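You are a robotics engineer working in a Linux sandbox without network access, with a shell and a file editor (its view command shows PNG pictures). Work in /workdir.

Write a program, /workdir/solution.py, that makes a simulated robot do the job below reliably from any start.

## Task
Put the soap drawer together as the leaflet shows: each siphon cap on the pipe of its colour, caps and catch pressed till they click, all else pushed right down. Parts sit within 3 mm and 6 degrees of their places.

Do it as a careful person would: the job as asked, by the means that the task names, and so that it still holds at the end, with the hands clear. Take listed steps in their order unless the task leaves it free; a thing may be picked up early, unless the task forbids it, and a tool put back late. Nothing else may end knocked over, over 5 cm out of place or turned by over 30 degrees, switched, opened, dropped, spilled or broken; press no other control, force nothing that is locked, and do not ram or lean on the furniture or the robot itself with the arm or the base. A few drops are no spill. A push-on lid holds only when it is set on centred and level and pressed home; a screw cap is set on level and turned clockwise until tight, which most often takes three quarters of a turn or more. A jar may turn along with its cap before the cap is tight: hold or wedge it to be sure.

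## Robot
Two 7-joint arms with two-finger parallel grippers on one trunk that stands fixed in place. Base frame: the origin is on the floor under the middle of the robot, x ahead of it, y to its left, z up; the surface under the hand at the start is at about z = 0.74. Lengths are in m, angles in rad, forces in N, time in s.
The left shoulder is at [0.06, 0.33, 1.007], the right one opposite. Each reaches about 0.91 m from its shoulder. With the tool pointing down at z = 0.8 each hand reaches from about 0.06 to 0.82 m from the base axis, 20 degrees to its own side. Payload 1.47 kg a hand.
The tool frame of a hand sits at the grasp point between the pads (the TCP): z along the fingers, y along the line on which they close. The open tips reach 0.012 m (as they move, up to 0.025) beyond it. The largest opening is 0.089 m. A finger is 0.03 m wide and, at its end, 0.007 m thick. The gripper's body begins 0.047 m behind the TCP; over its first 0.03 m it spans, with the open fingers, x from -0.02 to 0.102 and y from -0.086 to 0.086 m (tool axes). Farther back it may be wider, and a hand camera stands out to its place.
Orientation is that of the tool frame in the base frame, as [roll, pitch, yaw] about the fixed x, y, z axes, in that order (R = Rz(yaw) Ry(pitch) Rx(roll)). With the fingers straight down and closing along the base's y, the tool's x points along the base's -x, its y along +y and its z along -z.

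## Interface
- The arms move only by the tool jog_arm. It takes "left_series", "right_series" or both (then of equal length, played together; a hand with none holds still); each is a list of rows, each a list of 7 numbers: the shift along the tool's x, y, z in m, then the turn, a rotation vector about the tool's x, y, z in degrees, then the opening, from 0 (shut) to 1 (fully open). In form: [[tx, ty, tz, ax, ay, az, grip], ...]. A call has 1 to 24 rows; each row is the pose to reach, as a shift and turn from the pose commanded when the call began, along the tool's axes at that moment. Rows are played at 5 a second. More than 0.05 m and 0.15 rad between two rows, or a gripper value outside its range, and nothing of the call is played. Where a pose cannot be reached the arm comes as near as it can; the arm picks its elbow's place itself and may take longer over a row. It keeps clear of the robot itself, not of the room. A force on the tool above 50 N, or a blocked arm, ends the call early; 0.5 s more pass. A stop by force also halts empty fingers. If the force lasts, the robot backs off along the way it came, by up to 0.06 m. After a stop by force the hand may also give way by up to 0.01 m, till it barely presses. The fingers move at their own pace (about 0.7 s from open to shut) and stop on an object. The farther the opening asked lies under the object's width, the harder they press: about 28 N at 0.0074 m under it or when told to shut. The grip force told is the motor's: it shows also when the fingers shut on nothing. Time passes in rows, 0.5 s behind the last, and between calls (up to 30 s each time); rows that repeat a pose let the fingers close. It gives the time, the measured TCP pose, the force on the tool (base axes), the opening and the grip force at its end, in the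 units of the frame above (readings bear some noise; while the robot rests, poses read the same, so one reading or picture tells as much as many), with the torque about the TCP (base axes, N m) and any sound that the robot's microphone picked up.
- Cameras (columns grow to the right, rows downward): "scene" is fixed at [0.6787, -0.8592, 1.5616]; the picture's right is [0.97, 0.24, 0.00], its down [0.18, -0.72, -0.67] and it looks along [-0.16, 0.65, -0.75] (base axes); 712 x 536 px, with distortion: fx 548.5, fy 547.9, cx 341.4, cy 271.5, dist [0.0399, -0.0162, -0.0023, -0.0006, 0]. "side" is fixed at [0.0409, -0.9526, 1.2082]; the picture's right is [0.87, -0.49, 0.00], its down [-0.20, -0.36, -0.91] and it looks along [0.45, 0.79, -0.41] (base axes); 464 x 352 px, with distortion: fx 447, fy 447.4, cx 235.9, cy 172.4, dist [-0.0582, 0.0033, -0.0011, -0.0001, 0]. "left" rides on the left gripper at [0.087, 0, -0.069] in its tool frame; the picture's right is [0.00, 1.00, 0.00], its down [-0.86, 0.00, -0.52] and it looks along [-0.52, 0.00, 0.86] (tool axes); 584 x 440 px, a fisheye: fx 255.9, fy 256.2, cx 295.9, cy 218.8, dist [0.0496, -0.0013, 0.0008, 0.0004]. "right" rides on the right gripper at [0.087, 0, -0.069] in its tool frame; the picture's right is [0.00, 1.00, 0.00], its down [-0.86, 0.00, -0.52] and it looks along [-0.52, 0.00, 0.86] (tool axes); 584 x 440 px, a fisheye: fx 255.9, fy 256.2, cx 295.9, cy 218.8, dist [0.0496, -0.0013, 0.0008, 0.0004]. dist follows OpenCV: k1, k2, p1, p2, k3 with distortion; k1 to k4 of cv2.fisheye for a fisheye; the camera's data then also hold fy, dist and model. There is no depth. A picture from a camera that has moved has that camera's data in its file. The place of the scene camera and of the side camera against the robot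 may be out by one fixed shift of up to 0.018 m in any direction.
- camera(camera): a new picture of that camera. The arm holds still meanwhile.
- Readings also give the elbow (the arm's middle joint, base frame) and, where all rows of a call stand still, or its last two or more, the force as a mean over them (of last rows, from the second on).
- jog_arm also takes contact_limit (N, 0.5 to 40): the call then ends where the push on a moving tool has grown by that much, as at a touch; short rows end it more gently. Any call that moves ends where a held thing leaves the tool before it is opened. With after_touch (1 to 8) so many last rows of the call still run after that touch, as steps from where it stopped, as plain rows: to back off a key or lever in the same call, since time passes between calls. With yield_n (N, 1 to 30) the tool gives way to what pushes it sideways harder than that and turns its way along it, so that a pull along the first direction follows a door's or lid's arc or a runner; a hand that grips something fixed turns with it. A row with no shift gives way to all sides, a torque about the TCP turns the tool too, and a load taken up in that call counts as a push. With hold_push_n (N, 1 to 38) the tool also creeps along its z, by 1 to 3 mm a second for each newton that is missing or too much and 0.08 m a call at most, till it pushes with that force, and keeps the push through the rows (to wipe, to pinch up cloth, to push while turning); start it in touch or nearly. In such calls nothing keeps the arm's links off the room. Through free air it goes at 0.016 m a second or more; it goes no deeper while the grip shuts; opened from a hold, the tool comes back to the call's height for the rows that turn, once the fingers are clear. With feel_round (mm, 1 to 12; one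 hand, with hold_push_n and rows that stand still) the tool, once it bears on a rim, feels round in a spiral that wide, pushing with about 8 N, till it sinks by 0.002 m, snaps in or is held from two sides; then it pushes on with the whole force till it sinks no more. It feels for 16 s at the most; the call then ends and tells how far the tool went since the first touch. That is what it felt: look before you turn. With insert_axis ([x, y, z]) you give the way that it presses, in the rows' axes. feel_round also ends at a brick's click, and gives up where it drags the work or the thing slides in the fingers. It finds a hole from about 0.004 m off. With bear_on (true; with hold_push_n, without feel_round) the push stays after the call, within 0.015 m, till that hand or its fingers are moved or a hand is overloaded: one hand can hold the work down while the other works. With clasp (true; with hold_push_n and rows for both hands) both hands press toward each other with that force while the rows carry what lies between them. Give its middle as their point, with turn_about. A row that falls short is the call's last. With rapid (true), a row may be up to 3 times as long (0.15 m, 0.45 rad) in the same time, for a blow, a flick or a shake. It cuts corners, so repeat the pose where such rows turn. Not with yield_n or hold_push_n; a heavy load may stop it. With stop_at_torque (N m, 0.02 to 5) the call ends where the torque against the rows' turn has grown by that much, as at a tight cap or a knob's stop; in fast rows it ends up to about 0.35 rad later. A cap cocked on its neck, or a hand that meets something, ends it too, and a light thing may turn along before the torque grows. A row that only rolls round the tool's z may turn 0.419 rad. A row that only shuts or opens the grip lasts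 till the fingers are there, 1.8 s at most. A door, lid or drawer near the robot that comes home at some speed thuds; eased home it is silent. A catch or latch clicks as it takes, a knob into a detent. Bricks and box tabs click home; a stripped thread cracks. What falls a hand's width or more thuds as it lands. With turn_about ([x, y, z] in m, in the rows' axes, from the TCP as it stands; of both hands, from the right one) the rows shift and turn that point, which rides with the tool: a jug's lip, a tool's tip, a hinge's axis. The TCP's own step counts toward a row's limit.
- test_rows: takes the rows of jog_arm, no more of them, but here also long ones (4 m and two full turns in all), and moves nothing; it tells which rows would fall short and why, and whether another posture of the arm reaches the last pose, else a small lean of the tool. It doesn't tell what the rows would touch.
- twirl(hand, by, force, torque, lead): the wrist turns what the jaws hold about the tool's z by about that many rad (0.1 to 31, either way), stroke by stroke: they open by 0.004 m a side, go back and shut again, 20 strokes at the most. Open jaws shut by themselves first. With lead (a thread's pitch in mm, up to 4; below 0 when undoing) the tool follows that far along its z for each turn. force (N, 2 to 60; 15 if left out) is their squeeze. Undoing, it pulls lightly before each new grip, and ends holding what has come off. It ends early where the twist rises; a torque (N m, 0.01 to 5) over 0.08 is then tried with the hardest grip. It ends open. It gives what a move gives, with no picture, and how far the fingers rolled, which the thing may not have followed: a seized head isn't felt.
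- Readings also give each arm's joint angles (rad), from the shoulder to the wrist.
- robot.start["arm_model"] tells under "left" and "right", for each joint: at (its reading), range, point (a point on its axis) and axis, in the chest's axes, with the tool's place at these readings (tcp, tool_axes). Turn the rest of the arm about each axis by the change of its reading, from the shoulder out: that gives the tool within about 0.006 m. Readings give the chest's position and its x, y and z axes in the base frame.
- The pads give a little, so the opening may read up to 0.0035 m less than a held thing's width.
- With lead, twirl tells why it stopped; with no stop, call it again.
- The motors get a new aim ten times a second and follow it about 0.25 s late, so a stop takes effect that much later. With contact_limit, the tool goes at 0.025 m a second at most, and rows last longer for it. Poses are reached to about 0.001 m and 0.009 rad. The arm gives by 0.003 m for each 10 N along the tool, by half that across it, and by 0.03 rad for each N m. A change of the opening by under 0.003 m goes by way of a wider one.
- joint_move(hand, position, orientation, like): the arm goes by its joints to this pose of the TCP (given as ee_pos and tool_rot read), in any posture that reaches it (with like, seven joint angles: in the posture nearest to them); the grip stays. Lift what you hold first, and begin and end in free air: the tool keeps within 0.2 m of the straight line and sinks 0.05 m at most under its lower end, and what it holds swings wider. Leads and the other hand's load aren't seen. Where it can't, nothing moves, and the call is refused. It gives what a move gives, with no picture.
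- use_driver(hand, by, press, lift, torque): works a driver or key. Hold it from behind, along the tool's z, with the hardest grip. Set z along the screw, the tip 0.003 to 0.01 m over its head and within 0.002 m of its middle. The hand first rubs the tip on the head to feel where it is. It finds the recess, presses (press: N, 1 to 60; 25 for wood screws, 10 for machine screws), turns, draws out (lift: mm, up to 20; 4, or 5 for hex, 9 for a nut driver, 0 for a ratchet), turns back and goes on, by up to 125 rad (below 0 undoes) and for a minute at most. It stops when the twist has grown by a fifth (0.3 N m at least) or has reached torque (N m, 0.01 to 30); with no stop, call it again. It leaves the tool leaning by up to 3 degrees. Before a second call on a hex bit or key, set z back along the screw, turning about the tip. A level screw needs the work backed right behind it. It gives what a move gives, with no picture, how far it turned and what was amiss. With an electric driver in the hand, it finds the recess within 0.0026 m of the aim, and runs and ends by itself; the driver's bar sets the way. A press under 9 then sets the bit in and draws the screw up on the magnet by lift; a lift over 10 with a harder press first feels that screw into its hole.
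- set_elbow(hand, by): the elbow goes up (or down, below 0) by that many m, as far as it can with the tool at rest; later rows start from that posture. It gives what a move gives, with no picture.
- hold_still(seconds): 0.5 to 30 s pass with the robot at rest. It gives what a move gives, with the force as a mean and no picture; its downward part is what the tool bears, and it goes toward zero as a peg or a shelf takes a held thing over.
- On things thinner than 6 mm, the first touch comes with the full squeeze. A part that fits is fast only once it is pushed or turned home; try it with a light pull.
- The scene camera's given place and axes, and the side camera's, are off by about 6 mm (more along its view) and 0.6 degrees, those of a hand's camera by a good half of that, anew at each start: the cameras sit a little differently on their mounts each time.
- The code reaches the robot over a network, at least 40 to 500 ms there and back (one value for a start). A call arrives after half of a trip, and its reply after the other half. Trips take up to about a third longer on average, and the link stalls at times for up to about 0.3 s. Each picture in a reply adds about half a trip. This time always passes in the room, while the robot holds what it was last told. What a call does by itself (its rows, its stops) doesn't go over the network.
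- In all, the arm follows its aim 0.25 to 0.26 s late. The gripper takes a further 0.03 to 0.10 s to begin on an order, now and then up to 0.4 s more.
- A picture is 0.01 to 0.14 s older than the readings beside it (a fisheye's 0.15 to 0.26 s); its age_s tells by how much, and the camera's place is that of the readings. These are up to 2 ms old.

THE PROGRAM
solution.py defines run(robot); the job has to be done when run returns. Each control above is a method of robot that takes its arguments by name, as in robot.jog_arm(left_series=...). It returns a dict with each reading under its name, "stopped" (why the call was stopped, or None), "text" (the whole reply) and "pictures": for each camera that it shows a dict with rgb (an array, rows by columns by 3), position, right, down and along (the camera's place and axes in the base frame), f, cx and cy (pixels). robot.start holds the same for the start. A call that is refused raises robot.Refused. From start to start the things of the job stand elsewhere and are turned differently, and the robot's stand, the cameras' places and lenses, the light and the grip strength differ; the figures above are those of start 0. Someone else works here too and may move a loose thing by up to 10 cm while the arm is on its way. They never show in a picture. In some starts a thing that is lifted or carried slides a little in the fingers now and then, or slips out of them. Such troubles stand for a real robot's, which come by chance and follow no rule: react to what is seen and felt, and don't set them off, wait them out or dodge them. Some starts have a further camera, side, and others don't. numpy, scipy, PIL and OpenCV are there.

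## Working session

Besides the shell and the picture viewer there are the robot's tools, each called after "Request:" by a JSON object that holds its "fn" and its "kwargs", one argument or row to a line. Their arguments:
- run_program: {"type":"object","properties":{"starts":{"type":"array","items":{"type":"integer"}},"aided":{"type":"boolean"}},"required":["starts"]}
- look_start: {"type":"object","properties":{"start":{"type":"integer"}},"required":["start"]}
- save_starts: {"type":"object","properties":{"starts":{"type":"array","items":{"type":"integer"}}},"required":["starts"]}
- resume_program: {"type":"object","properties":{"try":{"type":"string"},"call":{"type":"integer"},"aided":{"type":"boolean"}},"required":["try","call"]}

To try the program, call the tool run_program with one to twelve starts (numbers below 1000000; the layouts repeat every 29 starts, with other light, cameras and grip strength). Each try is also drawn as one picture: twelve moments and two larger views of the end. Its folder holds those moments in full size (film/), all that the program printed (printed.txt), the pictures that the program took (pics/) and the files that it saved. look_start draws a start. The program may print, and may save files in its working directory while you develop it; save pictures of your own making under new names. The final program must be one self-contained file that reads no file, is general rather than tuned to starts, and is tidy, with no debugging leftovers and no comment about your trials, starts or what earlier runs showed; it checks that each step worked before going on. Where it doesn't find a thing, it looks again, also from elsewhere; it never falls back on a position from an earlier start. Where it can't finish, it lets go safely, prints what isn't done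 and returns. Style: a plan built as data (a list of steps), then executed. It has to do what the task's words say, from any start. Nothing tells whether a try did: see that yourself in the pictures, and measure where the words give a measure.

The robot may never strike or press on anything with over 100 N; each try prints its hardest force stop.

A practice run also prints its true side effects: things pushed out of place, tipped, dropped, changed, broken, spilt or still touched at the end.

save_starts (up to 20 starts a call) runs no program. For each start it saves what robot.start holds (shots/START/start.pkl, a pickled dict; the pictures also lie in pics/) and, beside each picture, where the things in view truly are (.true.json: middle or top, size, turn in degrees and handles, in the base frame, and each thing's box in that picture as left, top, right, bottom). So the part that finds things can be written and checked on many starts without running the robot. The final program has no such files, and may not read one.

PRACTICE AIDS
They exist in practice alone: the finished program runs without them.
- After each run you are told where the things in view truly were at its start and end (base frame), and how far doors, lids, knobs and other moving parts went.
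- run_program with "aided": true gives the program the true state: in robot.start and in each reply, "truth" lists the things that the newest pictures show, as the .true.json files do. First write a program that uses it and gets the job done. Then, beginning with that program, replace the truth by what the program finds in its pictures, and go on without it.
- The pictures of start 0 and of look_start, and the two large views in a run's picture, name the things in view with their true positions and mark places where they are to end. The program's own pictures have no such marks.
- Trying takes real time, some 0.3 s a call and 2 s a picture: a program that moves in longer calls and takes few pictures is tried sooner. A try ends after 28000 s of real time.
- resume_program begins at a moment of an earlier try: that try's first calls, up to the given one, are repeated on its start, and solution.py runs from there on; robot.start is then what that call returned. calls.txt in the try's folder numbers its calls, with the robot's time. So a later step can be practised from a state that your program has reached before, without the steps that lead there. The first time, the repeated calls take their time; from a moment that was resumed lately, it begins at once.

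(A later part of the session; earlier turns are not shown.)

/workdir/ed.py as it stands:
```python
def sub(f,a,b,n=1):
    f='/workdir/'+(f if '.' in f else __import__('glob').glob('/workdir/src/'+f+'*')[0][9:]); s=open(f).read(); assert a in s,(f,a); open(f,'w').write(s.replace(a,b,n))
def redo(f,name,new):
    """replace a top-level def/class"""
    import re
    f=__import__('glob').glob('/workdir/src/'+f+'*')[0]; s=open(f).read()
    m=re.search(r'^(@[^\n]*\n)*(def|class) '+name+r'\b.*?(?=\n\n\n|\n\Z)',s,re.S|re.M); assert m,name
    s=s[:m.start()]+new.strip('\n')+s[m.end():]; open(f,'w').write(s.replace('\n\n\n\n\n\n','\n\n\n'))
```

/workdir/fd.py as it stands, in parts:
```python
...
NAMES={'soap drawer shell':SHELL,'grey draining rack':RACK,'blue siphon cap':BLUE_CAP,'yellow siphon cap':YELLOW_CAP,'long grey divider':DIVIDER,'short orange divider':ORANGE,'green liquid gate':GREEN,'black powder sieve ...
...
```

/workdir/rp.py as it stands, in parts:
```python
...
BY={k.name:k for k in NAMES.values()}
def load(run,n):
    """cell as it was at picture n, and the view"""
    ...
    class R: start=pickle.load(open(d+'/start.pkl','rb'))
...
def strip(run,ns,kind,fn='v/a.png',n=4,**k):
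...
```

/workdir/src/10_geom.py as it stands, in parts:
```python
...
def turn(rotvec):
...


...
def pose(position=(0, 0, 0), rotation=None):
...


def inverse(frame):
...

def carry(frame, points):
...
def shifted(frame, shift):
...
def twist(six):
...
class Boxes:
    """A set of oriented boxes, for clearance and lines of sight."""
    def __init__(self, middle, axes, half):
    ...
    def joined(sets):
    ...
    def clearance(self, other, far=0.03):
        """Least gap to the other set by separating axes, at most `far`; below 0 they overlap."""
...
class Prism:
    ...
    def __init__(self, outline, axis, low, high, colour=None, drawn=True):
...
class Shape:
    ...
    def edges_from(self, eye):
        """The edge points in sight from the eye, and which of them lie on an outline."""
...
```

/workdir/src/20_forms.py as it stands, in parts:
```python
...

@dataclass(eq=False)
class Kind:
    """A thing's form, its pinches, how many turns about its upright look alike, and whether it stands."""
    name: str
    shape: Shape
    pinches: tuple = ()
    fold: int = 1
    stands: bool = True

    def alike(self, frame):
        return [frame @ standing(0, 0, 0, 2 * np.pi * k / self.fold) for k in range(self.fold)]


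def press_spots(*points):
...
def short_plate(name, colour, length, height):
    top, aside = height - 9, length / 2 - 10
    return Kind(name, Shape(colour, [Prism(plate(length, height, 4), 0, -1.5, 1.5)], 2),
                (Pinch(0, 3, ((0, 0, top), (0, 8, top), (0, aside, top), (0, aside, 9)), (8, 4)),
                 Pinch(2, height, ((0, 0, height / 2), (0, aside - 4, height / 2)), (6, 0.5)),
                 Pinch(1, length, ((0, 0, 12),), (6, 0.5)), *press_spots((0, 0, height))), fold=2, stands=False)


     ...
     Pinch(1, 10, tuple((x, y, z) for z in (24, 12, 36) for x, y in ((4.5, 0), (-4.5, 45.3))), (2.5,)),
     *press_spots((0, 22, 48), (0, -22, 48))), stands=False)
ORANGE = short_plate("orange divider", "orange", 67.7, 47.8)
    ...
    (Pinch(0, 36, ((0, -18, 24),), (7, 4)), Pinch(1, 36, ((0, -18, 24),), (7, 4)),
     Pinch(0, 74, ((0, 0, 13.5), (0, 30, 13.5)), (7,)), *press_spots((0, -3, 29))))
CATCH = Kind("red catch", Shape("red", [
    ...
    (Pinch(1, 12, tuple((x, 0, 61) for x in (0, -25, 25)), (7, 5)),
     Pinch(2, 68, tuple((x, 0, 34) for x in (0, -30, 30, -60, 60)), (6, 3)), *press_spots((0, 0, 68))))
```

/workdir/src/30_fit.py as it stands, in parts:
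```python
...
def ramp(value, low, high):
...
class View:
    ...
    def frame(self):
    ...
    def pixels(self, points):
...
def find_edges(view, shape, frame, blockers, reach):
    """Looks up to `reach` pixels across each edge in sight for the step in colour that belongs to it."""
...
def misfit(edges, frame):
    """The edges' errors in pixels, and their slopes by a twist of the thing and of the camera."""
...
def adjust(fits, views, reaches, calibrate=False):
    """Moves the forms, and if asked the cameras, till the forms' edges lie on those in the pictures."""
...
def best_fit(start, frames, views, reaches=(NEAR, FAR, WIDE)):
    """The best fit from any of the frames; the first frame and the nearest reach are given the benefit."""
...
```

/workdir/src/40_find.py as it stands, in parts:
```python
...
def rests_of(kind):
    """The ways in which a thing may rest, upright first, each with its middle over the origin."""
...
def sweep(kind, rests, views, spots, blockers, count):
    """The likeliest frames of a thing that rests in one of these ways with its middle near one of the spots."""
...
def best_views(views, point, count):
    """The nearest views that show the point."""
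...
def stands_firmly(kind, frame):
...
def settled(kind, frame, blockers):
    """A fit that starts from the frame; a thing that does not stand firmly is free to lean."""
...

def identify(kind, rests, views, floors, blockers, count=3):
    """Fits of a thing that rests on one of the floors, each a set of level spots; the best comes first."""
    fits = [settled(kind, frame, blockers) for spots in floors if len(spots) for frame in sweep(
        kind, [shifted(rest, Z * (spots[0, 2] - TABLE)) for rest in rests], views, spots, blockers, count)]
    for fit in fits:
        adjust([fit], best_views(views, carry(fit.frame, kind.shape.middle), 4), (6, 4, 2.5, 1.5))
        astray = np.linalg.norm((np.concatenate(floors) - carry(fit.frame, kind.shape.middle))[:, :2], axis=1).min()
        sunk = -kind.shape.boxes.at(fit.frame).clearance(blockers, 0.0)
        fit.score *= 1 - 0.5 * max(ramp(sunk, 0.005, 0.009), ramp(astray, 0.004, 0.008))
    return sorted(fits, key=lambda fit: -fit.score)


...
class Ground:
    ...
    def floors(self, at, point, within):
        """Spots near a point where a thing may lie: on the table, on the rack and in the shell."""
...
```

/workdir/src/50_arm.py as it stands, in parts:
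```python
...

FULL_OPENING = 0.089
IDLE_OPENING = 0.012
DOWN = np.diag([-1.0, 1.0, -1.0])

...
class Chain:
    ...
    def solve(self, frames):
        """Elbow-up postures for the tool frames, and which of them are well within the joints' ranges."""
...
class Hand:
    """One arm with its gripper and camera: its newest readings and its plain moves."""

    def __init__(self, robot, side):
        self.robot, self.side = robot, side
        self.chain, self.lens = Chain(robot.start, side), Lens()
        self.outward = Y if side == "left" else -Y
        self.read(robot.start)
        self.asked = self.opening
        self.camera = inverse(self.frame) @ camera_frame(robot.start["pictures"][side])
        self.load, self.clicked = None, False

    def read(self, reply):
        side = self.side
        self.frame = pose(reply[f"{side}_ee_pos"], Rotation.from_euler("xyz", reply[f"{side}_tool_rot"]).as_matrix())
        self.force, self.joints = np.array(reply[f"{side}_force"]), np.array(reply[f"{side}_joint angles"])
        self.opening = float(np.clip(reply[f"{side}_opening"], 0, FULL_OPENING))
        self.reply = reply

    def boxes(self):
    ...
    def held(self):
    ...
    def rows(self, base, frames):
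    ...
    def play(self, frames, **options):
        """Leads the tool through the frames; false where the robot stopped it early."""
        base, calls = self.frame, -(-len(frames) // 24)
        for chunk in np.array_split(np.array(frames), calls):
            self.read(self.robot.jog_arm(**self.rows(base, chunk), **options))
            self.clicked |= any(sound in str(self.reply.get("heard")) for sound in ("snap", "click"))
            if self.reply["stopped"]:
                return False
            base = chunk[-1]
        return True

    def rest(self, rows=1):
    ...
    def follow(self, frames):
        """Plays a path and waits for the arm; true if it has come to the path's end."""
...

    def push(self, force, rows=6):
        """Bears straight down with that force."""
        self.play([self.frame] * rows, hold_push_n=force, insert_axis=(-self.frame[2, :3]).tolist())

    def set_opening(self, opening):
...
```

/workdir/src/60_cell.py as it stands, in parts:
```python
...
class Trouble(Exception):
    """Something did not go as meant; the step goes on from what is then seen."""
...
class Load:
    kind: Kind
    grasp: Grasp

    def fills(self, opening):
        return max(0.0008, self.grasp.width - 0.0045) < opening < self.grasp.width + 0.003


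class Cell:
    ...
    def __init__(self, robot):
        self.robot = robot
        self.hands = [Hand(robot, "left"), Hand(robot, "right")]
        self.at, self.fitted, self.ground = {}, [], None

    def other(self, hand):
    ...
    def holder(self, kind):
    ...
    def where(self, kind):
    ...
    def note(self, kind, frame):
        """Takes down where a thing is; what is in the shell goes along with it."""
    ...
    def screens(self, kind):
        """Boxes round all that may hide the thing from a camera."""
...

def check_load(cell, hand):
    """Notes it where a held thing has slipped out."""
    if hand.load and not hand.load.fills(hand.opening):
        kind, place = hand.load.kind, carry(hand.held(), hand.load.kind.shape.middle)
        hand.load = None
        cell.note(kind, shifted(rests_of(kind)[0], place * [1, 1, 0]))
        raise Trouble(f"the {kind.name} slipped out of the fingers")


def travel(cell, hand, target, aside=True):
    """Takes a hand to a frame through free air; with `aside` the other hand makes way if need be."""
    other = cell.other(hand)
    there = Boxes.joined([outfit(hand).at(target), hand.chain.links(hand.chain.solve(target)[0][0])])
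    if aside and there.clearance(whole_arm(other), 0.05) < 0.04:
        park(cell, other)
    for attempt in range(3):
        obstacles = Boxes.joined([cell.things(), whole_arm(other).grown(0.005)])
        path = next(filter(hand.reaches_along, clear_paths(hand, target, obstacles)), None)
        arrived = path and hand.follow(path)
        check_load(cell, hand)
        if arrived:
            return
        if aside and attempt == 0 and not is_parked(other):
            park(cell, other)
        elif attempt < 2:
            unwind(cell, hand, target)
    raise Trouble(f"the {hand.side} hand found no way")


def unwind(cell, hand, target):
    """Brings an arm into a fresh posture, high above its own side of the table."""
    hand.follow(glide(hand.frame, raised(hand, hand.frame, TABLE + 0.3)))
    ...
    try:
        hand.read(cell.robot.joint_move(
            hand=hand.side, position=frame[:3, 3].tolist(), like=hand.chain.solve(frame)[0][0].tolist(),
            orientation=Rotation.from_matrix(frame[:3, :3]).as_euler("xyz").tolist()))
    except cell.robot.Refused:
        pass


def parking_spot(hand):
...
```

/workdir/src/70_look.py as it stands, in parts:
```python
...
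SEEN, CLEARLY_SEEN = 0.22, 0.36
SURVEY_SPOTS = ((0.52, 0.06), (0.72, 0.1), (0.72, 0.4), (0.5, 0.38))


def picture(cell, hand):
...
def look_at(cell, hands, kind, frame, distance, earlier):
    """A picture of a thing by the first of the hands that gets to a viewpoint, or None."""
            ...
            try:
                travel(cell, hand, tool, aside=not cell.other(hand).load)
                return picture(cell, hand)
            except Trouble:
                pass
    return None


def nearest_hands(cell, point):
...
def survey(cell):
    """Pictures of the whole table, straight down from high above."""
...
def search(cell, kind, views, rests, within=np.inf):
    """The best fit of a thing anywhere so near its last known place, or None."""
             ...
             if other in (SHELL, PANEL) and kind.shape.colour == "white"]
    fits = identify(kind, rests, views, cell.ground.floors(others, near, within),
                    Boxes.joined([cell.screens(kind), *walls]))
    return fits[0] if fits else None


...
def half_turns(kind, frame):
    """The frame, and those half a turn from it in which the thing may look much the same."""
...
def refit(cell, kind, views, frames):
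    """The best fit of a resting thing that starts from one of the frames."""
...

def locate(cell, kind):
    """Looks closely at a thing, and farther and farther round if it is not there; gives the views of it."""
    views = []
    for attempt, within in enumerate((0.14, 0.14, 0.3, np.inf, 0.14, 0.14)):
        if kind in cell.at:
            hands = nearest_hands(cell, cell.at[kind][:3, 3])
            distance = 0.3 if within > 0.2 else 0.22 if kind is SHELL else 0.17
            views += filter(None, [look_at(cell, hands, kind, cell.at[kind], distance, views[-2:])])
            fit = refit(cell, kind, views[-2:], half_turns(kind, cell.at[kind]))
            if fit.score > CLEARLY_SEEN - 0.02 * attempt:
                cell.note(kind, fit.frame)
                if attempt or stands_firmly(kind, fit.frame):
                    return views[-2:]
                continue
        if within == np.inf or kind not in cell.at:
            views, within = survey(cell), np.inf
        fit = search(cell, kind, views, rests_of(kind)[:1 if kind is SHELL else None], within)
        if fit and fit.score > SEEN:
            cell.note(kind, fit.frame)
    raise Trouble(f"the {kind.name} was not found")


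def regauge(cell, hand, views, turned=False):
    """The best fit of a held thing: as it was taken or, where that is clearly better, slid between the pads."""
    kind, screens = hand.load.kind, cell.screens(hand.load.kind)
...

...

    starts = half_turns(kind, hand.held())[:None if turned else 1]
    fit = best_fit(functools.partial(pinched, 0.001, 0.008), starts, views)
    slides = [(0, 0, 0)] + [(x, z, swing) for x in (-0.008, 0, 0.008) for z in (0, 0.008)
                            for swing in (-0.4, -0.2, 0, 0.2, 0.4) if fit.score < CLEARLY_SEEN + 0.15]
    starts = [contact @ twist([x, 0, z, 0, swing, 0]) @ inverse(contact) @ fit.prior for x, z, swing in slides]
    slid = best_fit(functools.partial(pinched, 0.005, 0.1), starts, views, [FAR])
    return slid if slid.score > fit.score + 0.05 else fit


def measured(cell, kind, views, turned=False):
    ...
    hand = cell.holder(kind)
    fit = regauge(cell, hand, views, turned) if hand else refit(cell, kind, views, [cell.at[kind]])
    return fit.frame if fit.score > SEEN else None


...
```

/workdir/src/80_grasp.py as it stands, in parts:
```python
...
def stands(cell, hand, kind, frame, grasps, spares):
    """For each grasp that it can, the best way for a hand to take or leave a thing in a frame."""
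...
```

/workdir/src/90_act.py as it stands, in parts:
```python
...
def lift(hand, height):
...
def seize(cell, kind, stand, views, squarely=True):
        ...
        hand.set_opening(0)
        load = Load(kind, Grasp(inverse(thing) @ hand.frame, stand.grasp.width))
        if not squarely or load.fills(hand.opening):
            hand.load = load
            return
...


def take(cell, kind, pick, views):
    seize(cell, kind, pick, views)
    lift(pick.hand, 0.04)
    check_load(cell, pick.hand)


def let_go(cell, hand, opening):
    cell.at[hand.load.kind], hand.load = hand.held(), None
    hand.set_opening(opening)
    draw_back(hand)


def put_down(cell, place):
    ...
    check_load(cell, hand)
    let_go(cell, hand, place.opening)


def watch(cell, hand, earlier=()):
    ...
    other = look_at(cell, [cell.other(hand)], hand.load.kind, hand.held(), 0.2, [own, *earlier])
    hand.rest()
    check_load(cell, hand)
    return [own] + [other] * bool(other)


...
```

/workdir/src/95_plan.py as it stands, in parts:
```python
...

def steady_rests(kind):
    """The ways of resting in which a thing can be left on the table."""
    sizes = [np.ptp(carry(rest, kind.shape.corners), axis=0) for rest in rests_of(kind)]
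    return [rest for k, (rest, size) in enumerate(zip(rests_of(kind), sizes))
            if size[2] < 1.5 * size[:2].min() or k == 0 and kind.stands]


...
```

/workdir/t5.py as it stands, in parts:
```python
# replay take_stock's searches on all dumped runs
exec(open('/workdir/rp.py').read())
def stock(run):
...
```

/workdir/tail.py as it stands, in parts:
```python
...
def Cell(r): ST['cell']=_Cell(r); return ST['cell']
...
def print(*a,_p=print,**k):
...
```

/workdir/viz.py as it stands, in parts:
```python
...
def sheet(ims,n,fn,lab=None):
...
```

View /workdir/v/a.png

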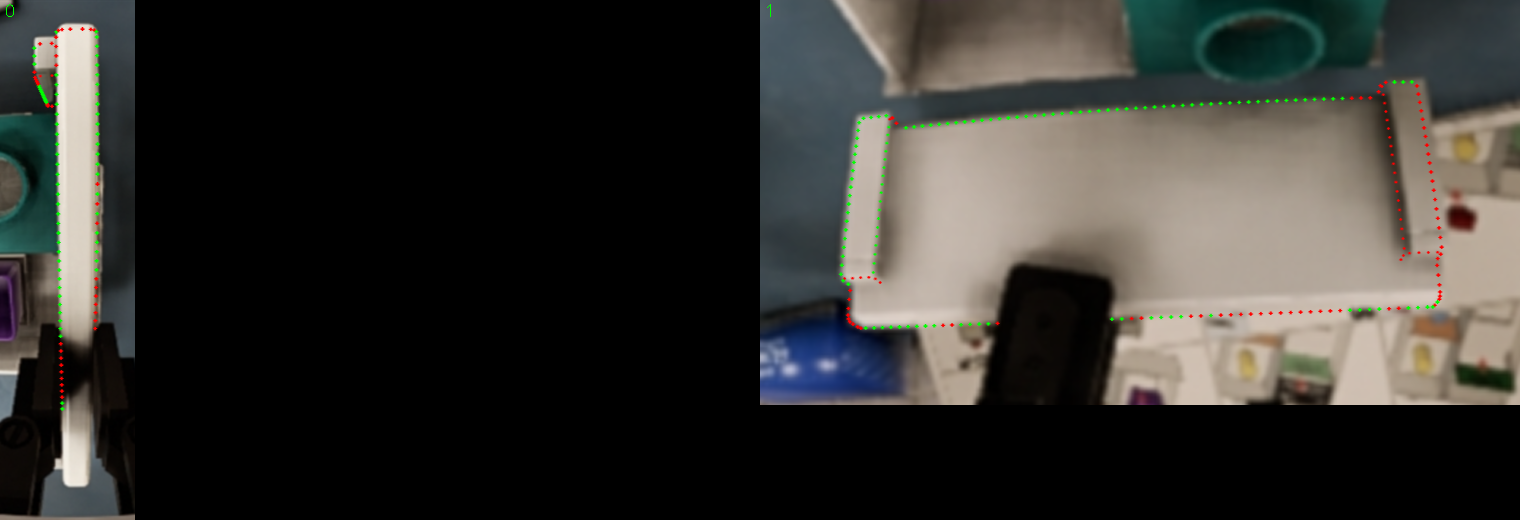

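```bash
cd /workdir; cat > t.py <<'E'
exec(open('/workdir/rp.py').read())
import re
# for every hover of the panel in all runs: error of gauge & per-end offsets
for run in sorted(glob.glob('/workdir/runs/01[12]_*')):
    L=[l for l in open(run+'/log.txt')]
    k=[i for i,l in enumerate(L) if 'insert white front' in l]
    if not k: continue
    g=[l for l in L[k[0]:] if 'gauge' in l][:1]
    if not g: continue
    tags=re.search(r'gauge (\S+)',g[0]).group(1).split(',')
    cv=[load(run.split('/')[-1],int(t[1:])) for t in tags]; c=cv[-1][0]; V=[v for _,v in cv]
    for v in V: v.lens=c.hands[v.tag[0]=='r'].lens
    h=c.holder(PANEL); f=regauge(c,h,V); s=refit(c,SHELL,V,[c.at[SHELL]])
    T=c.truth; R=s.frame[:3,:3]
    e=R.T@(carry(f.frame,PANEL.shape.middle)-T[PANEL]['centre'])*1000; es=R.T@(carry(s.frame,SHELL.shape.middle)-T[SHELL]['centre'])*1000
    out=[]
    for v in V:
        E=find_edges(v,PANEL.shape,f.frame,f.blockers,4); r,J,_=misfit(E,f.frame); up=np.abs(PANEL.shape.tangents[E.index][:,0])<0.1
        for sg in (-1,1):
            m=up&(sg*E.points[:,0]>0.088)&(E.trust>0.2)&(np.abs(J[:,0])>500)
            out.append('%s%+d: %s'%(v.tag,sg,'%.1f(%d)'%(np.median(-r[m]/J[m,0])*1000,m.sum()) if m.any() else '-'))
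    print(run[-12:],'%.2f'%f.score,'panel err',e.round(1),'shell err',es.round(1),out, 'lens',(c.hands[0].lens.twist*1000).round(1)[:3],(c.hands[1].lens.twist*1000).round(1)[:3])
c,v=load('012_start137',111); F=c.where(PANEL)
ims=[]
for sg in (1,-1):
    class K: shape=PANEL.shape
    pts=v.pixels(carry(F,np.array([[sg*.07,0,0],[sg*.095,0,0.07],[sg*.07,0.014,0.07],[sg*.095,0.014,0]]))); lo=pts.min(0)-8; sc=6
    M=np.array([[sc,0,-lo[0]*sc],[0,sc,-lo[1]*sc]],float); im=cv2.warpAffine(v.raw['rgb'],M,(380,600),flags=cv2.INTER_CUBIC)
    idx,o=PANEL.shape.edges_from(carry(inverse(F),v.frame[:3,3]))
    for u in (v.pixels(carry(F,PANEL.shape.points[idx]))-lo)*sc: cv2.circle(im,(int(u[0]),int(u[1])),1,(255,0,0),-1)
    ims.append(im)
sheet(ims,2,'v/a.png')
E
python t.py
```

```text
011_start103 0.63 panel err [0.  0.7 0.7] shell err [1.3 0.4 0.2] ['r90-1: 1.4(43)', 'r90+1: -', 'l91-1: 0.8(23)', 'l91+1: -0.2(28)'] lens [ 2.1  2.6 -3.6] [6.7 0.6 0.4]
011_start109 0.27 panel err [-4.4  1.7  0.6] shell err [ 1.4  1.1 -0.1] ['r84-1: -', 'r84+1: -', 'l85-1: 1.3(1)', 'l85+1: 1.0(23)'] lens [ 0.2 -4.1  0.9] [ 0.  -0.6 -0.2]
/011_start87 0.68 panel err [-0.9  0.5 -0.2] shell err [0.4 0.4 0.1] ['r96-1: 2.0(45)', 'r96+1: -', 'l97-1: -0.0(31)', 'l97+1: -0.1(25)'] lens [-1.1 -0.8  2.3] [2.1 2.5 4.7]
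012_start137 0.49 panel err [-1.2  0.1  1. ] shell err [0.9 1.2 0.3] ['r96-1: -', 'r96+1: 0.1(10)', 'l97-1: -0.7(27)', 'l97+1: 1.0(8)'] lens [-3.2  0.8 -0.8] [-2.  -0.1 -1.5]
012_start141 0.60 panel err [ 0.3 -0.6 -1.8] shell err [ 1.9  1.  -0.4] ['r105-1: 0.6(36)', 'r105+1: -', 'l106-1: -2.5(24)', 'l106+1: 0.1(49)'] lens [4.3 1.8 0.4] [-2.6  3.3 -7.7]
```

View /workdir/v/a.png

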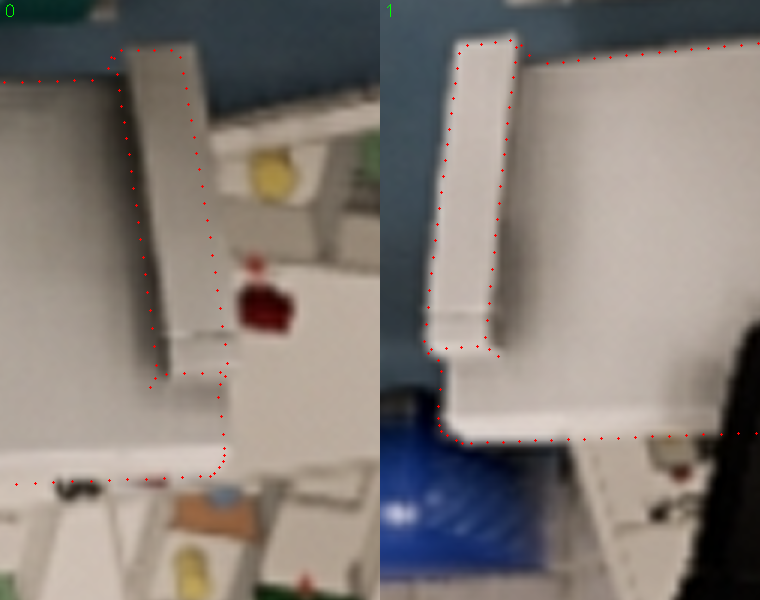

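```bash
cd /workdir
cp -r src src_ctx5; cat > e1.py <<'E'
from ed import *
# ---- arms
sub('50','''    def __init__(self, robot, side):
        self.robot, self.side = robot, side
''','''    def __init__(self, robot, side, order):
        self.robot, self.side, self.order = robot, side, order
''')
sub('50','''        self.force, self.joints = np.array(reply[f"{side}_force"]), np.array(reply[f"{side}_joint angles"])
        self.opening = float(np.clip(reply[f"{side}_opening"], 0, FULL_OPENING))
        self.reply = reply
''','''        self.force, self.joints = np.array(reply[f"{side}_force"]), np.array(reply[f"{side}_joint angles"])
        self.opening = float(np.clip(reply[f"{side}_opening"], 0, FULL_OPENING))
''')
sub('50','''            self.read(self.robot.jog_arm(**self.rows(base, chunk), **options))
            self.clicked |= any(sound in str(self.reply.get("heard")) for sound in ("snap", "click"))
            if self.reply["stopped"]:
''','''            reply = self.order("jog_arm", **self.rows(base, chunk), **options)
            self.clicked |= any(sound in str(reply.get("heard")) for sound in ("snap", "click"))
            if reply["stopped"]:
''')
sub('50','''    def push(self, force, rows=6):
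        """Bears straight down with that force."""
        self.play([self.frame] * rows, hold_push_n=force, insert_axis=(-self.frame[2, :3]).tolist())
''','''    def push(self, force, rows=6, **options):
        """Bears straight down with that force."""
        self.play([self.frame] * rows, hold_push_n=force, insert_axis=(-self.frame[2, :3]).tolist(), **options)
''')
# ---- cell
sub('60','''@dataclass(eq=False)
class Grasp:''','''class NoWay(Trouble):
    """A hand cannot get to where it was sent."""


@dataclass(eq=False)
class Grasp:''')
sub('60','''        self.hands = [Hand(robot, "left"), Hand(robot, "right")]
        self.at, self.fitted, self.ground = {}, [], None
''','''        self.hands = [Hand(robot, side, self.order) for side in ("left", "right")]
        self.at, self.fitted, self.ground = {}, [], None

    def order(self, control, **arguments):
        """Works one of the robot's controls and takes down the readings; a slip ends what was going on."""
        reply = getattr(self.robot, control)(**arguments)
        for hand in self.hands:
            hand.read(reply)
        for hand in self.hands:
            if hand.load and (f"({hand.side} hand): the held thing left" in str(reply["stopped"])
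                              or not hand.load.fills(hand.opening)):
                raise Trouble(f"the {self.release(hand, fallen=True).name} slipped out of the fingers")
        return reply

    def release(self, hand, fallen=False):
        """Takes down that a hand holds its load no longer: that stays where it is, or has fallen straight down."""
        kind, frame, hand.load = hand.load.kind, hand.held(), None
        drop = carry(frame, kind.shape.corners)[:, 2].min() - TABLE if fallen and not self.holder(kind) else 0.0
        self.note(kind, shifted(frame, -drop * Z))
        return kind
''')
redo('60','check_load','')
sub('60','''        arrived = path and hand.follow(path)
        check_load(cell, hand)
        if arrived:
            return
''','''        if path and hand.follow(path):
            return
''')
sub('60','raise Trouble(f"the {hand.side} hand found no way")','raise NoWay(f"the {hand.side} hand found no way")')
sub('60','''    try:
        hand.read(cell.robot.joint_move(
            hand=hand.side, position=frame[:3, 3].tolist(), like=hand.chain.solve(frame)[0][0].tolist(),
            orientation=Rotation.from_matrix(frame[:3, :3]).as_euler("xyz").tolist()))
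    except cell.robot.Refused:
        pass
''','''    with contextlib.suppress(cell.robot.Refused):
        cell.order("joint_move", hand=hand.side, position=frame[:3, 3].tolist(),
                   orientation=Rotation.from_matrix(frame[:3, :3]).as_euler("xyz").tolist(),
                   like=hand.chain.solve(frame)[0][0].tolist())
''')
sub('70','''            try:
                travel(cell, hand, tool, aside=not cell.other(hand).load)
                return picture(cell, hand)
            except Trouble:
                pass
''','''            with contextlib.suppress(NoWay):
                travel(cell, hand, tool, aside=not cell.other(hand).load)
                return picture(cell, hand)
''')
sub('90','''    lift(pick.hand, 0.04)
    check_load(cell, pick.hand)
''','''    lift(pick.hand, 0.04)
''')
sub('90','''    cell.at[hand.load.kind], hand.load = hand.held(), None
''','''    cell.release(hand)
''')
sub('90','''    check_load(cell, hand)
    let_go(cell, hand, place.opening)
''','''    let_go(cell, hand, place.opening)
''')
sub('90','''    hand.rest()
    check_load(cell, hand)
''','')
sub('90','''        load = Load(kind, Grasp(inverse(thing) @ hand.frame, stand.grasp.width))
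        if not squarely or load.fills(hand.opening):
''','''        load = Load(kind, Grasp(inverse(thing) @ hand.frame, stand.grasp.width if squarely else hand.opening))
        if load.fills(hand.opening):
''')
E
python e1.py; grep -n "check_load\|\.reply" src/*; python - <<'E'
import pickle
s=pickle.load(open('/workdir/runs/012_start137/start.pkl','rb')); print([k for k in s])
E
grep -h "opening 0.0 ->" runs/012_*/log.txt | awk '{print $6}' | sort -n | uniq -c | awk '{printf "%s:%s ",$2,$1}'; grep -h -A12 " slide " runs/012_*/log.txt | grep -E "slide|opening|feel" | head -30
```

```text
src/90_act.py:132:        check_load(cell, hand)
['stopped', 'text', 'time', 'left_ee_pos', 'left_tool_rot', 'left_force', 'left_moment', 'left_opening', 'left_grip_force', 'left_joint angles', 'left_elbow', 'right_ee_pos', 'right_tool_rot', 'right_force', 'right_moment', 'right_opening', 'right_grip_force', 'right_joint angles', 'right_elbow', 'chest position', 'chest axes', 'truth', 'pictures', 'arm_model']
2.6:4 2.7:7 2.8:13 2.9:10 3.0:4 3.1:1 3.2:1 3.3:3 3.4:1 3.9:1 4.1:1 4.2:3 9.0:1 9.3:3 9.4:1 12.0:2 12.1:2 14.7:1 15.0:1 22.6:1 22.7:2 22.9:1 23.1:1 23.2:1 23.5:3 23.6:4 23.8:2 23.9:1 27.9:1 28.0:2 28.5:1 32.0:1 32.2:1 36.0:2 36.1:1 36.2:1 45.7:1 47.5:1 47.9:2 48.3:1 59.7:2 59.8:1 60.1:1 60.2:1 60.5:1  145   240   slide shell [r w3 o19 t0 c0.00]
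 151   250     feel 5.0 True left [ 0.1 -0.9 -0.4] F [ 0.5 -0.6  0.5]
 154   253     opening 0.0 -> 2.8 F [-0.9  0.8 -0.6]
 155   257    feel 14.0 True left [-1.1 -0.2  0.1] F [-0.4 -0.3  1.9] z0.8
 156   258    opening 19.0 -> 18.8 F [-0.2 -0.7  0.3]
 168   278   slide long grey divider [l w10 o26 t33 c1.75]
 176   291     feel 5.0 True left [1.  1.8 0.9] F [-0.5  0.7  0.9]
 179   294     opening 0.0 -> 9.3 F [-0.1 -0.2  0.9]
 180   298    feel 14.0 True left [-1.  -0.7  0.6] F [-0.8  0.4  0.2] z6.4
 181   299    opening 26.0 -> 25.9 F [ 0.1  0.  -1.4]
 140   281   slide shell [r w3 o19 t0 c0.02]
 147   299     feel 5.0 True left [ 1.3  0.7 -0.5] F [-0.4  0.6  0.2]
 151   304     opening 0.0 -> 2.8 F [0.2 0.1 0.1]
 152   308    feel 14.0 True left [ 0.3 -0.3  0.2] F [ 0.2 -0.2 -0.2] z0.3
 153   309    opening 19.0 -> 18.9 F [0.6 0.6 0.4]
 763  1520   slide shell [l w3 o19 t0 c0.05]
 770  1535     feel 5.0 True left [-0.4  0.4 -0.9] F [-0.4  0.  -0.1]
 772  1538     opening 0.0 -> 2.9 F [0.6 0.2 0.1]
 773  1539    feel 14.0 True left [-0.3  0.1 -0.1] F [ 0.4 -1.3 -0.9] z0.3
 774  1541    opening 19.0 -> 18.9 F [-0.3  0.3  0.1]
 926  1837   slide shell [l w3 o19 t0 c0.06]
 931  1850     feel 5.0 True left [-0.3 -0.4 -0.2] F [0. 0. 0.]
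 932  1852     opening 0.0 -> 2.7 F [0.5 0.6 0.2]
 933  1854    feel 14.0 True left [ 1.2  0.3 -0.1] F [ 1.  -0.2  0.1] z0.4
 934  1855    opening 19.0 -> 18.9 F [ 0.4 -0.2  0.1]
 547   888   slide shell [l w3 o19 t0 c0.00]
 553   897     feel 5.0 True left [ 0.4  1.6 -2.9] F [ 0.8  0.4 -0.2]
 555   899     opening 0.0 -> 2.7 F [ 0.2  0.5 -0.4]
 556   904    feel 14.0 True left [-0.3 -0.6 -0.2] F [0.7 0.7 0.6] z-0.0
 557   905    opening 19.0 -> 19.0 F [ 0.   1.1 -0.2]
```

```bash
cd /workdir; cat > e2.py <<'E'
from ed import *
sub('60','''            if hand.load and (f"({hand.side} hand): the held thing left" in str(reply["stopped"])
                              or not hand.load.fills(hand.opening)):
''','''            if hand.load and (hand.opening < SHUT or f"({hand.side} hand): the held thing left" in str(reply["stopped"])):
''')
sub('60','''        drop = carry(frame, kind.shape.corners)[:, 2].min() - TABLE if fallen and not self.holder(kind) else 0.0
        self.note(kind, shifted(frame, -drop * Z))
''','''        if fallen and not self.holder(kind):
            frame = shifted(frame, Z * (TABLE + 0.004 - carry(frame, kind.shape.corners)[:, 2].min()))
        self.note(kind, frame)
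''')
sub('60','''    grasp: Grasp

    def fills(self, opening):
        return max(0.0008, self.grasp.width - 0.0045) < opening < self.grasp.width + 0.003
''','''    grasp: Grasp
''')
sub('50','''FULL_OPENING = 0.089
IDLE_OPENING = 0.012
''','''SHUT, IDLE_OPENING, FULL_OPENING = 0.0012, 0.012, 0.089
''')
sub('90','''        load = Load(kind, Grasp(inverse(thing) @ hand.frame, stand.grasp.width if squarely else hand.opening))
        if load.fills(hand.opening):
            hand.load = load
            return
''','''        width = stand.grasp.width if squarely else hand.opening
        if max(SHUT, width - 0.005) < hand.opening < width + 0.003:
            hand.load = Load(kind, Grasp(inverse(thing) @ hand.frame, width))
            return
''')
sub('90','''        check_load(cell, hand)
''','')
E
python e2.py; cat > t7.py <<'E'
# same-pose flip margins
exec(open('/workdir/rp.py').read())
import re
for run in sys.argv[1:]:
    L=[l for l in open('/workdir/runs/'+run+'/log.txt')]; cur=None; out={}
    for l in L:
        m=re.search(r'(insert|seize|locate|inspect) (.*?)( \[|$)',l.strip())
        if m and m.group(2) in BY: cur=BY[m.group(2)]
        m=re.search(r'(gauge|refit (.*?)) ([lr]\d+(,[lr]\d+)*) (\d\.\d\d)',l)
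        if not m: continue
        kind=BY[m.group(2)] if m.group(2) else cur
        if kind not in (DIVIDER,ORANGE,GREEN,COVER,PANEL) or float(m.group(5))<0.22: continue
        if len(out.get(kind,[]))>9: continue
        ns=[int(t[1:]) for t in m.group(3).split(',')]; cv={n:load(run,n) for n in ns}; c=cv[max(ns)][0]; V=[cv[n][1] for n in ns]
        for v in V: v.lens=c.hands[v.tag[0]=='r'].lens
        h=c.holder(kind)
        f=regauge(c,h,V) if h else refit(c,kind,V,[c.at[kind]])
        R=[Fit(kind.shape,F,np.eye(6)*1e12,f.blockers) for F in half_turns(kind,f.frame)]
        for r in R: adjust([r],V,(1.5,))
        out.setdefault(kind,[]).append('%s%d:%s'%('H' if h else 'T',len(V),'/'.join('%d'%round(100*(R[0].score-r.score)) for r in R[1:])))
    print(run,' || '.join(k.name[:8]+' '+' '.join(v) for k,v in out.items()),flush=True)
E
(python t7.py 011_start87 011_start103 011_start109 012_start118 012_start119 012_start123 > o1.txt 2>&1 &); python t7.py 011_start95 012_start127 012_start128 012_start134 012_start137 012_start141 > o2.txt 2>&1; sleep 20; cat o1.txt o2.txt
```

```text
011_start87 long gre T1:12/12/9 T2:11/11/9 T1:12/13/10 T3:9/8/9 T2:12/12/13 || orange d T1:9 T2:8 T1:4 T3:7 T2:-5 || green ga T1:8 T2:7 T1:5 T3:6 T2:1 T1:0 T3:1 T2:0 || teal cov T1:5 T1:5 T2:4 T2:8 || white fr T1:24 T2:-3 T2:35 T1:13 T3:33 T2:52
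011_start103 long gre T1:17/16/14 T2:10/10/9 T1:12/13/8 T3:10/10/8 T2:-1/7/5 || orange d T2:7 T1:2 T3:5 T2:1 || green ga T1:10 T2:8 T1:2 T3:7 T2:1 || teal cov T1:12 T1:8 T2:10 T2:8 || white fr T1:26 T1:14 T2:29 T2:34
011_start109 long gre T1:17/17/12 T2:10/15/12 T1:7/7/7 T3:8/11/8 T2:6/6/5 || orange d T1:7 T2:7 T1:4 T3:4 T2:3 || green ga T1:9 T2:-5 T1:2 T3:6 T2:0 || teal cov T1:6 T1:4 T2:5 T2:4 || white fr T1:25 T1:-13 T2:-14 T2:37 T1:47 T2:45 T1:53 T2:50 T1:54 T2:49
012_start118 long gre T1:15/15/14 T2:11/12/11 T1:14/17/16 T2:11/11/11 T1:11/10/6 T1:11/10/6 T1:16/15/14 T2:13/13/12 T1:15/15/14 T2:12/12/12 || orange d T1:7 T2:7 T1:11 T2:8 T1:10 T2:8 T1:11 T2:7 T1:3 T2:6
012_start119 long gre T1:-1/4/3 T2:-4/3/4 T1:0/7/5 T2:-1/4/2 T1:-3/6/4 T3:-6/6/1 H3:2/4/6 H3:3/6/3 H1:6/2/6 H3:5/6/6 || orange d T1:7 T2:9 T1:5 T3:5 H2:5 T2:6 T1:0 T3:5 H2:6 T2:6 || green ga T1:7 T2:7 T1:1 T3:5 H2:4 T2:5 T2:5 T2:6 T1:1 T3:3
012_start123 long gre T1:2/9/8 T2:0/8/7 T1:5/16/-2 T3:1/8/4 H3:5/10/9 H1:6/9/14 H3:5/8/9 H2:7/8/2 T2:9/8/7 || orange d T1:6 T2:11 T1:5 T3:7 H2:4 T2:2 || green ga T1:6 T2:7 T1:4 T3:6 H2:6 T2:0 T2:-1 || teal cov T1:11 T1:4 T2:9 H2:1 T2:9 || white fr T1:13 T2:23 T1:21 T2:23 T1:21 T2:22 T1:25 T2:14 T1:23 T2:30
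011_start95 long gre T1:8/8/7 T2:12/12/11 T1:14/14/12 T3:10/10/10 T2:12/12/10 T1:13/14/9 T3:7/7/7 T2:14/15/12 || orange d T1:7 T2:10 T1:1 T3:7 T2:0
012_start127 long gre T1:14/14/12 T2:11/11/10 T1:11/11/11 T3:11/10/9 T1:13/12/8 T2:6/6/3 T1:10/11/8 T3:7/8/6 H3:3/9/8 H1:3/9/6 || orange d T1:10 T2:6 T1:2 T3:5 H2:4 H2:6 T2:1 || green ga T1:8 T2:5 T1:5 T3:4 T2:4 T1:2 T3:1 H2:4 T2:-1
012_start128 long gre T1:8/7/5 T2:13/12/10 T1:11/10/12 T2:10/9/8 T1:13/12/12 T3:13/12/10 H3:2/11/9 H1:6/21/20 H3:1/12/10 H2:5/8/3 || orange d T1:12 T2:9 T1:4 T3:7 H2:3 T2:-5 || green ga T1:11 T2:7 T1:4 T3:5 H2:4
012_start134 long gre T1:3/17/15 T2:1/12/11 T1:3/1/10 T3:2/8/9 H2:1/9/6 T2:5/11/9 || orange d T1:8 T2:5 T1:3 T3:3 H2:2 T2:0 || green ga T1:8 T2:5 T1:2 T3:3 H2:5 T2:0 T1:-1 T3:1 H2:3 T2:3 || teal cov T1:10 T1:6 T2:6 H2:1 T2:9 || white fr T1:22 T2:14 T1:31 T2:7 T1:23 T2:5 T1:31 T2:13
012_start137 long gre T1:14/14/10 T2:12/12/10 T1:12/12/7 T3:12/12/10 H3:11/10/8 H1:5/17/4 H3:11/12/8 H2:6/9/12 T2:20/20/17 || orange d T1:8 T2:9 T1:5 T3:7 H2:3 T2:-2 || green ga T1:6 T2:8 T1:5 T3:7 H2:0 T2:0 || teal cov T1:7 T1:9 T2:7 H2:2 T2:9 || white fr T1:25 T1:16 T2:31 H2:25 H2:25 H2:25 H2:26 H2:22 H2:22 H2:21
012_start141 long gre T1:13/13/9 T2:12/12/9 T1:15/14/9 T2:11/11/9 T1:18/18/14 T1:18/18/14 T1:14/14/9 T2:10/11/8 T1:14/14/10 T2:10/9/8 || orange d T1:5 T2:3 T1:2 T3:2 H2:4 T2:-2 || green ga T1:11 T2:7 T1:6 T3:5 H2:2 H2:0 H2:1 T2:0 || teal cov T1:6 T1:4 T2:4 H2:9 T2:6 || white fr T1:16 T1:11 T2:24 H2:27 H2:31 H2:31 H2:31 H2:31 H2:31 H2:33
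```

```bash
cd /workdir; cat > e3.py <<'E'
from ed import *
redo('70','half_turns','')
redo('70','refit','''
def refit(cell, kind, views, frame):
    """The best fit of a resting thing that starts from the frame."""
    return best_fit(lambda start: settled(kind, start, cell.screens(kind)), [frame], views)
''')
redo('70','locate','''
def locate(cell, kind):
    """Looks closely at a thing, and farther and farther round if it is not there; gives the views of it."""
    views = []
    for within in SEARCH_ROUNDS:
        fit = None
        if kind in cell.at:
            hands = nearest_hands(cell, cell.at[kind][:3, 3])
            distance = 0.3 if within > 0.2 else 0.22 if kind is SHELL else 0.17
            views += filter(None, [look_at(cell, hands, kind, cell.at[kind], distance, views[-2:])])
            fit = right_way_round(kind, refit(cell, kind, views[-2:], cell.at[kind]), views[-2:])
            if fit.score > SEEN:
                cell.note(kind, fit.frame)
            if fit.score > CLEARLY_SEEN and (len(views) > 1 or stands_firmly(kind, fit.frame)):
                return views[-2:]
        if within == np.inf or kind not in cell.at:
            views, within = survey(cell), np.inf
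        rival = within and search(cell, kind, views, rests_of(kind)[:1 if kind is SHELL else None], within)
        if rival and rival.score > max(SEEN, fit.score + 0.06 if fit and fit.score > SEEN else 0):
            cell.note(kind, rival.frame)
        elif 0 < within < np.inf and fit.score > SEEN and len(views) > 1:
            return views[-2:]
    raise Trouble(f"the {kind.name} was not found")
''')
sub('70','''SURVEY_SPOTS = ((0.52, 0.06), (0.72, 0.1), (0.72, 0.4), (0.5, 0.38))
''','''SURVEY_SPOTS = ((0.52, 0.06), (0.72, 0.1), (0.72, 0.4), (0.5, 0.38))
SEARCH_ROUNDS = (0, 0.14, 0.3, 0.14, np.inf, 0.14, 0.14)
''')
sub('70','''    starts = half_turns(kind, hand.held())[:None if turned else 1]
    fit = best_fit(functools.partial(pinched, 0.001, 0.008), starts, views)
''','''    fit = best_fit(functools.partial(pinched, 0.001, 0.008), [hand.held()], views)
''')
sub('70','''    starts = [contact @ twist([x, 0, z, 0, swing, 0]) @ inverse(contact) @ fit.prior for x, z, swing in slides]
    slid = best_fit(functools.partial(pinched, 0.005, 0.1), starts, views, [FAR])
    return slid if slid.score > fit.score + 0.05 else fit
''','''    starts = [contact @ twist([x, 0, z, 0, swing, 0]) @ inverse(contact) @ hand.held() for x, z, swing in slides]
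    slid = best_fit(functools.partial(pinched, 0.005, 0.1), starts, views, [FAR])
    return slid if slid.score > fit.score + 0.05 else fit
''')
sub('70','def regauge(cell, hand, views, turned=False):','def regauge(cell, hand, views):')
sub('70','''    fit = regauge(cell, hand, views, turned) if hand else refit(cell, kind, views, [cell.at[kind]])
''','''    fit = regauge(cell, hand, views) if hand else refit(cell, kind, views, cell.at[kind])
    fit = right_way_round(kind, fit, views) if turned else fit
''')
# ---- finding
redo('40','rests_of','''
def rests_of(kind, slender=2.2):
    """A thing upright, and the other ways in which it may rest: no higher than `slender` times its least width."""
    frames, ups = [], []
    for rotation in (turn(np.pi / 2 * axis) for axis in (0 * Y, Y, -Y, X, -X, 2 * Y)):
        corners = kind.shape.corners @ rotation.T
        size = np.ptp(corners, axis=0)
        if not frames or size[2] < slender * size[:2].min() and all(rotation[2] @ up < 0.9 for up in ups):
            ups += [same[2, :3] for same in kind.alike(pose(rotation=rotation))]
            frames.append(pose(np.r_[-(rotation @ kind.shape.middle)[:2], TABLE - corners[:, 2].min()], rotation))
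    return frames
''')
sub('40','''def identify(''','''def right_way_round(kind, fit, views):
    """The fit or, where the pictures favour that, one of its half turns; all are judged at the very same place."""
    about = pose(kind.shape.middle * Z)
    turns = [np.eye(4)] + [about @ pose(rotation=turn(np.pi * axis)) @ inverse(about) for axis in kind.half_turns]
    rivals = [Fit(kind.shape, fit.frame @ half, 1e12 * np.eye(6), fit.blockers) for half in turns]
    for rival in rivals:
        adjust([rival], views, NEAR[-1:])
    best = max(rivals, key=lambda rival: rival.score + 0.015 * (rival is rivals[0]))
    return fit if best is rivals[0] else best


def identify(''')
redo('40','identify','''
def identify(kind, rests, views, floors, blockers):
    """The best fit of a thing that rests on one of the floors, each a set of level spots; or None."""
    shape = kind.shape

    def fitted(frame):
        near, fit = best_views(views, carry(frame, shape.middle), 4), settled(kind, frame, blockers)
        adjust([fit], near, (6, 4, 2.5, 1.5))
        fit = right_way_round(kind, fit, near)
        astray = np.linalg.norm((np.concatenate(floors) - carry(fit.frame, shape.middle))[:, :2], axis=1).min()
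        sunk = -shape.boxes.at(fit.frame).clearance(blockers, 0.0)
        fit.score *= 1 - 0.5 * max(ramp(sunk, 0.005, 0.009), ramp(astray, 0.004, 0.008))
        return fit

    fits = [fitted(frame) for spots in floors if len(spots) for frame in sweep(
        kind, [shifted(rest, Z * (spots[0, 2] - TABLE)) for rest in rests], views, spots, blockers, 3)]
    size = np.ptp(shape.corners, axis=0)
    if fits and size.max() > 2.5 * np.median(size):
        best, lengthwise = max(fits, key=lambda fit: fit.score).frame, np.eye(3)[size.argmax()]
        fits += [fitted(best @ pose(0.015 * k * lengthwise)) for k in range(-4, 5)]
    return max(fits, key=lambda fit: fit.score, default=None)
''')
sub('70','''    fits = identify(kind, rests, views, cell.ground.floors(others, near, within),
                    Boxes.joined([cell.screens(kind), *walls]))
    return fits[0] if fits else None
''','''    floors = cell.ground.floors(others, near, within)
    return identify(kind, rests, views, floors, Boxes.joined([cell.screens(kind), *walls]))
''')
sub('20','''    """A thing's form, its pinches, how many turns about its upright look alike, and whether it stands."""''','''    """A thing's form and pinches, how many turns about its upright are alike, the axes about which half a turn
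    leaves it looking much the same, and whether it stands."""''')
sub('20','''    fold: int = 1
''','''    fold: int = 1
    half_turns: tuple = ()
''')
sub('20','''*press_spots((0, 0, height))), fold=2, stands=False)''','''*press_spots((0, 0, height))),
                fold=2, half_turns=(X,), stands=False)''')
sub('20','''(0, -22, 48))), stands=False)''','''(0, -22, 48))), half_turns=(X, Y, Z), stands=False)''')
sub('20','''*press_spots((0, -3, 29))))''','''*press_spots((0, -3, 29))), half_turns=(Z,))''')
sub('20','''(6, 3)), *press_spots((0, 0, 68))))''','''(6, 3)), *press_spots((0, 0, 68))),
    half_turns=(Z,))''')
redo('95','steady_rests','''
def steady_rests(kind):
    """The ways of resting in which a thing can be left on the table."""
    return rests_of(kind, 1.5)[0 if kind.stands else 1:]
''')
E
python e3.py; python - <<'E'
exec(open('/workdir/fd.py').read())
for k in NAMES.values(): print(k.name,[tuple(r[2,:3].round().astype(int).tolist()) for r in rests_of(k)],len(steady_rests(k)))
E
(python t5.py 011_start87 011_start103 011_start109 012_start118 012_start119 012_start123 > o1.txt 2>&1 &); python t5.py 011_start95 012_start127 012_start128 012_start134 012_start137 012_start141 > o2.txt 2>&1; sleep 10; cat o1.txt o2.txt
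```

```text
shell [(0, 0, 1), (0, 0, -1)] 2
rack [(0, 0, 1), (0, 0, -1)] 2
blue cap [(0, 0, 1), (-1, 0, 0), (0, 0, -1)] 3
yellow cap [(0, 0, 1), (-1, 0, 0), (0, 0, -1)] 3
long grey divider [(0, 0, 1), (-1, 0, 0), (1, 0, 0)] 2
orange divider [(0, 0, 1), (-1, 0, 0)] 1
green gate [(0, 0, 1), (-1, 0, 0)] 1
black sieve [(0, 0, 1), (-1, 0, 0), (0, 1, 0), (0, 0, -1)] 3
purple cup [(0, 0, 1), (-1, 0, 0), (0, 1, 0), (0, 0, -1)] 3
teal cover [(0, 0, 1), (0, 0, -1)] 2
red catch [(0, 0, 1), (-1, 0, 0), (0, 1, 0), (0, 0, -1)] 2
white front panel [(0, 0, 1), (0, 1, 0), (0, -1, 0)] 3
011_start87 46s rack 0.37 e1 d0.00 | panel 0.50 e2 d0.04 | divider 0.50 e2 d0.00
011_start103 42s rack 0.37 e2 d0.00 | panel 0.53 e0 d0.00 | divider 0.22 e37 d0.00 | gate 0.51 e6 d0.00 | divider 0.50 e3 d0.00
011_start109 50s rack 0.31 e0 d0.00 | panel 0.50 e2 d0.00 | gate 0.38 e7 d0.00 | divider 0.34 e3 d0.00
012_start118 40s rack 0.43 e4 d0.00 | panel 0.51 e1 d0.00 | cup 0.42 e6 d0.00 | divider 0.36 e11 d0.00 | divider 0.55 e1 d0.00
012_start119 38s rack 0.36 e0 d0.00 | panel 0.75 e1 d0.00 | divider 0.47 e2 d0.00
012_start123 36s rack 0.43 e2 d0.00 | panel 0.58 e1 d0.02 | divider 0.41 e3 d0.00
011_start95 46s rack 0.41 e2 d0.00 | panel 0.45 e3 d0.00 | divider 0.58 e8 d0.00 | divider 0.53 e5 d0.00
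012_start127 42s rack 0.33 e1 d0.00 | panel 0.53 e3 d0.00 | cover 0.49 e5 d0.00 | divider 0.48 e4 d0.00
012_start128 46s rack 0.41 e1 d0.00 | panel 0.68 e0 d0.00 | divider 0.62 e2 d0.00
012_start134 43s rack 0.37 e2 d0.00 | panel 0.65 e0 d0.00 | divider 0.36 e7 d0.00 | divider 0.50 e2 d0.00
012_start137 40s rack 0.36 e3 d0.00 | panel 0.73 e2 d0.00 | divider 0.49 e5 d0.00 | divider 0.54 e4 d0.00
012_start141 34s rack 0.37 e3 d0.00 | panel 0.70 e2 d0.00 | divider 0.59 e5 d0.00
```

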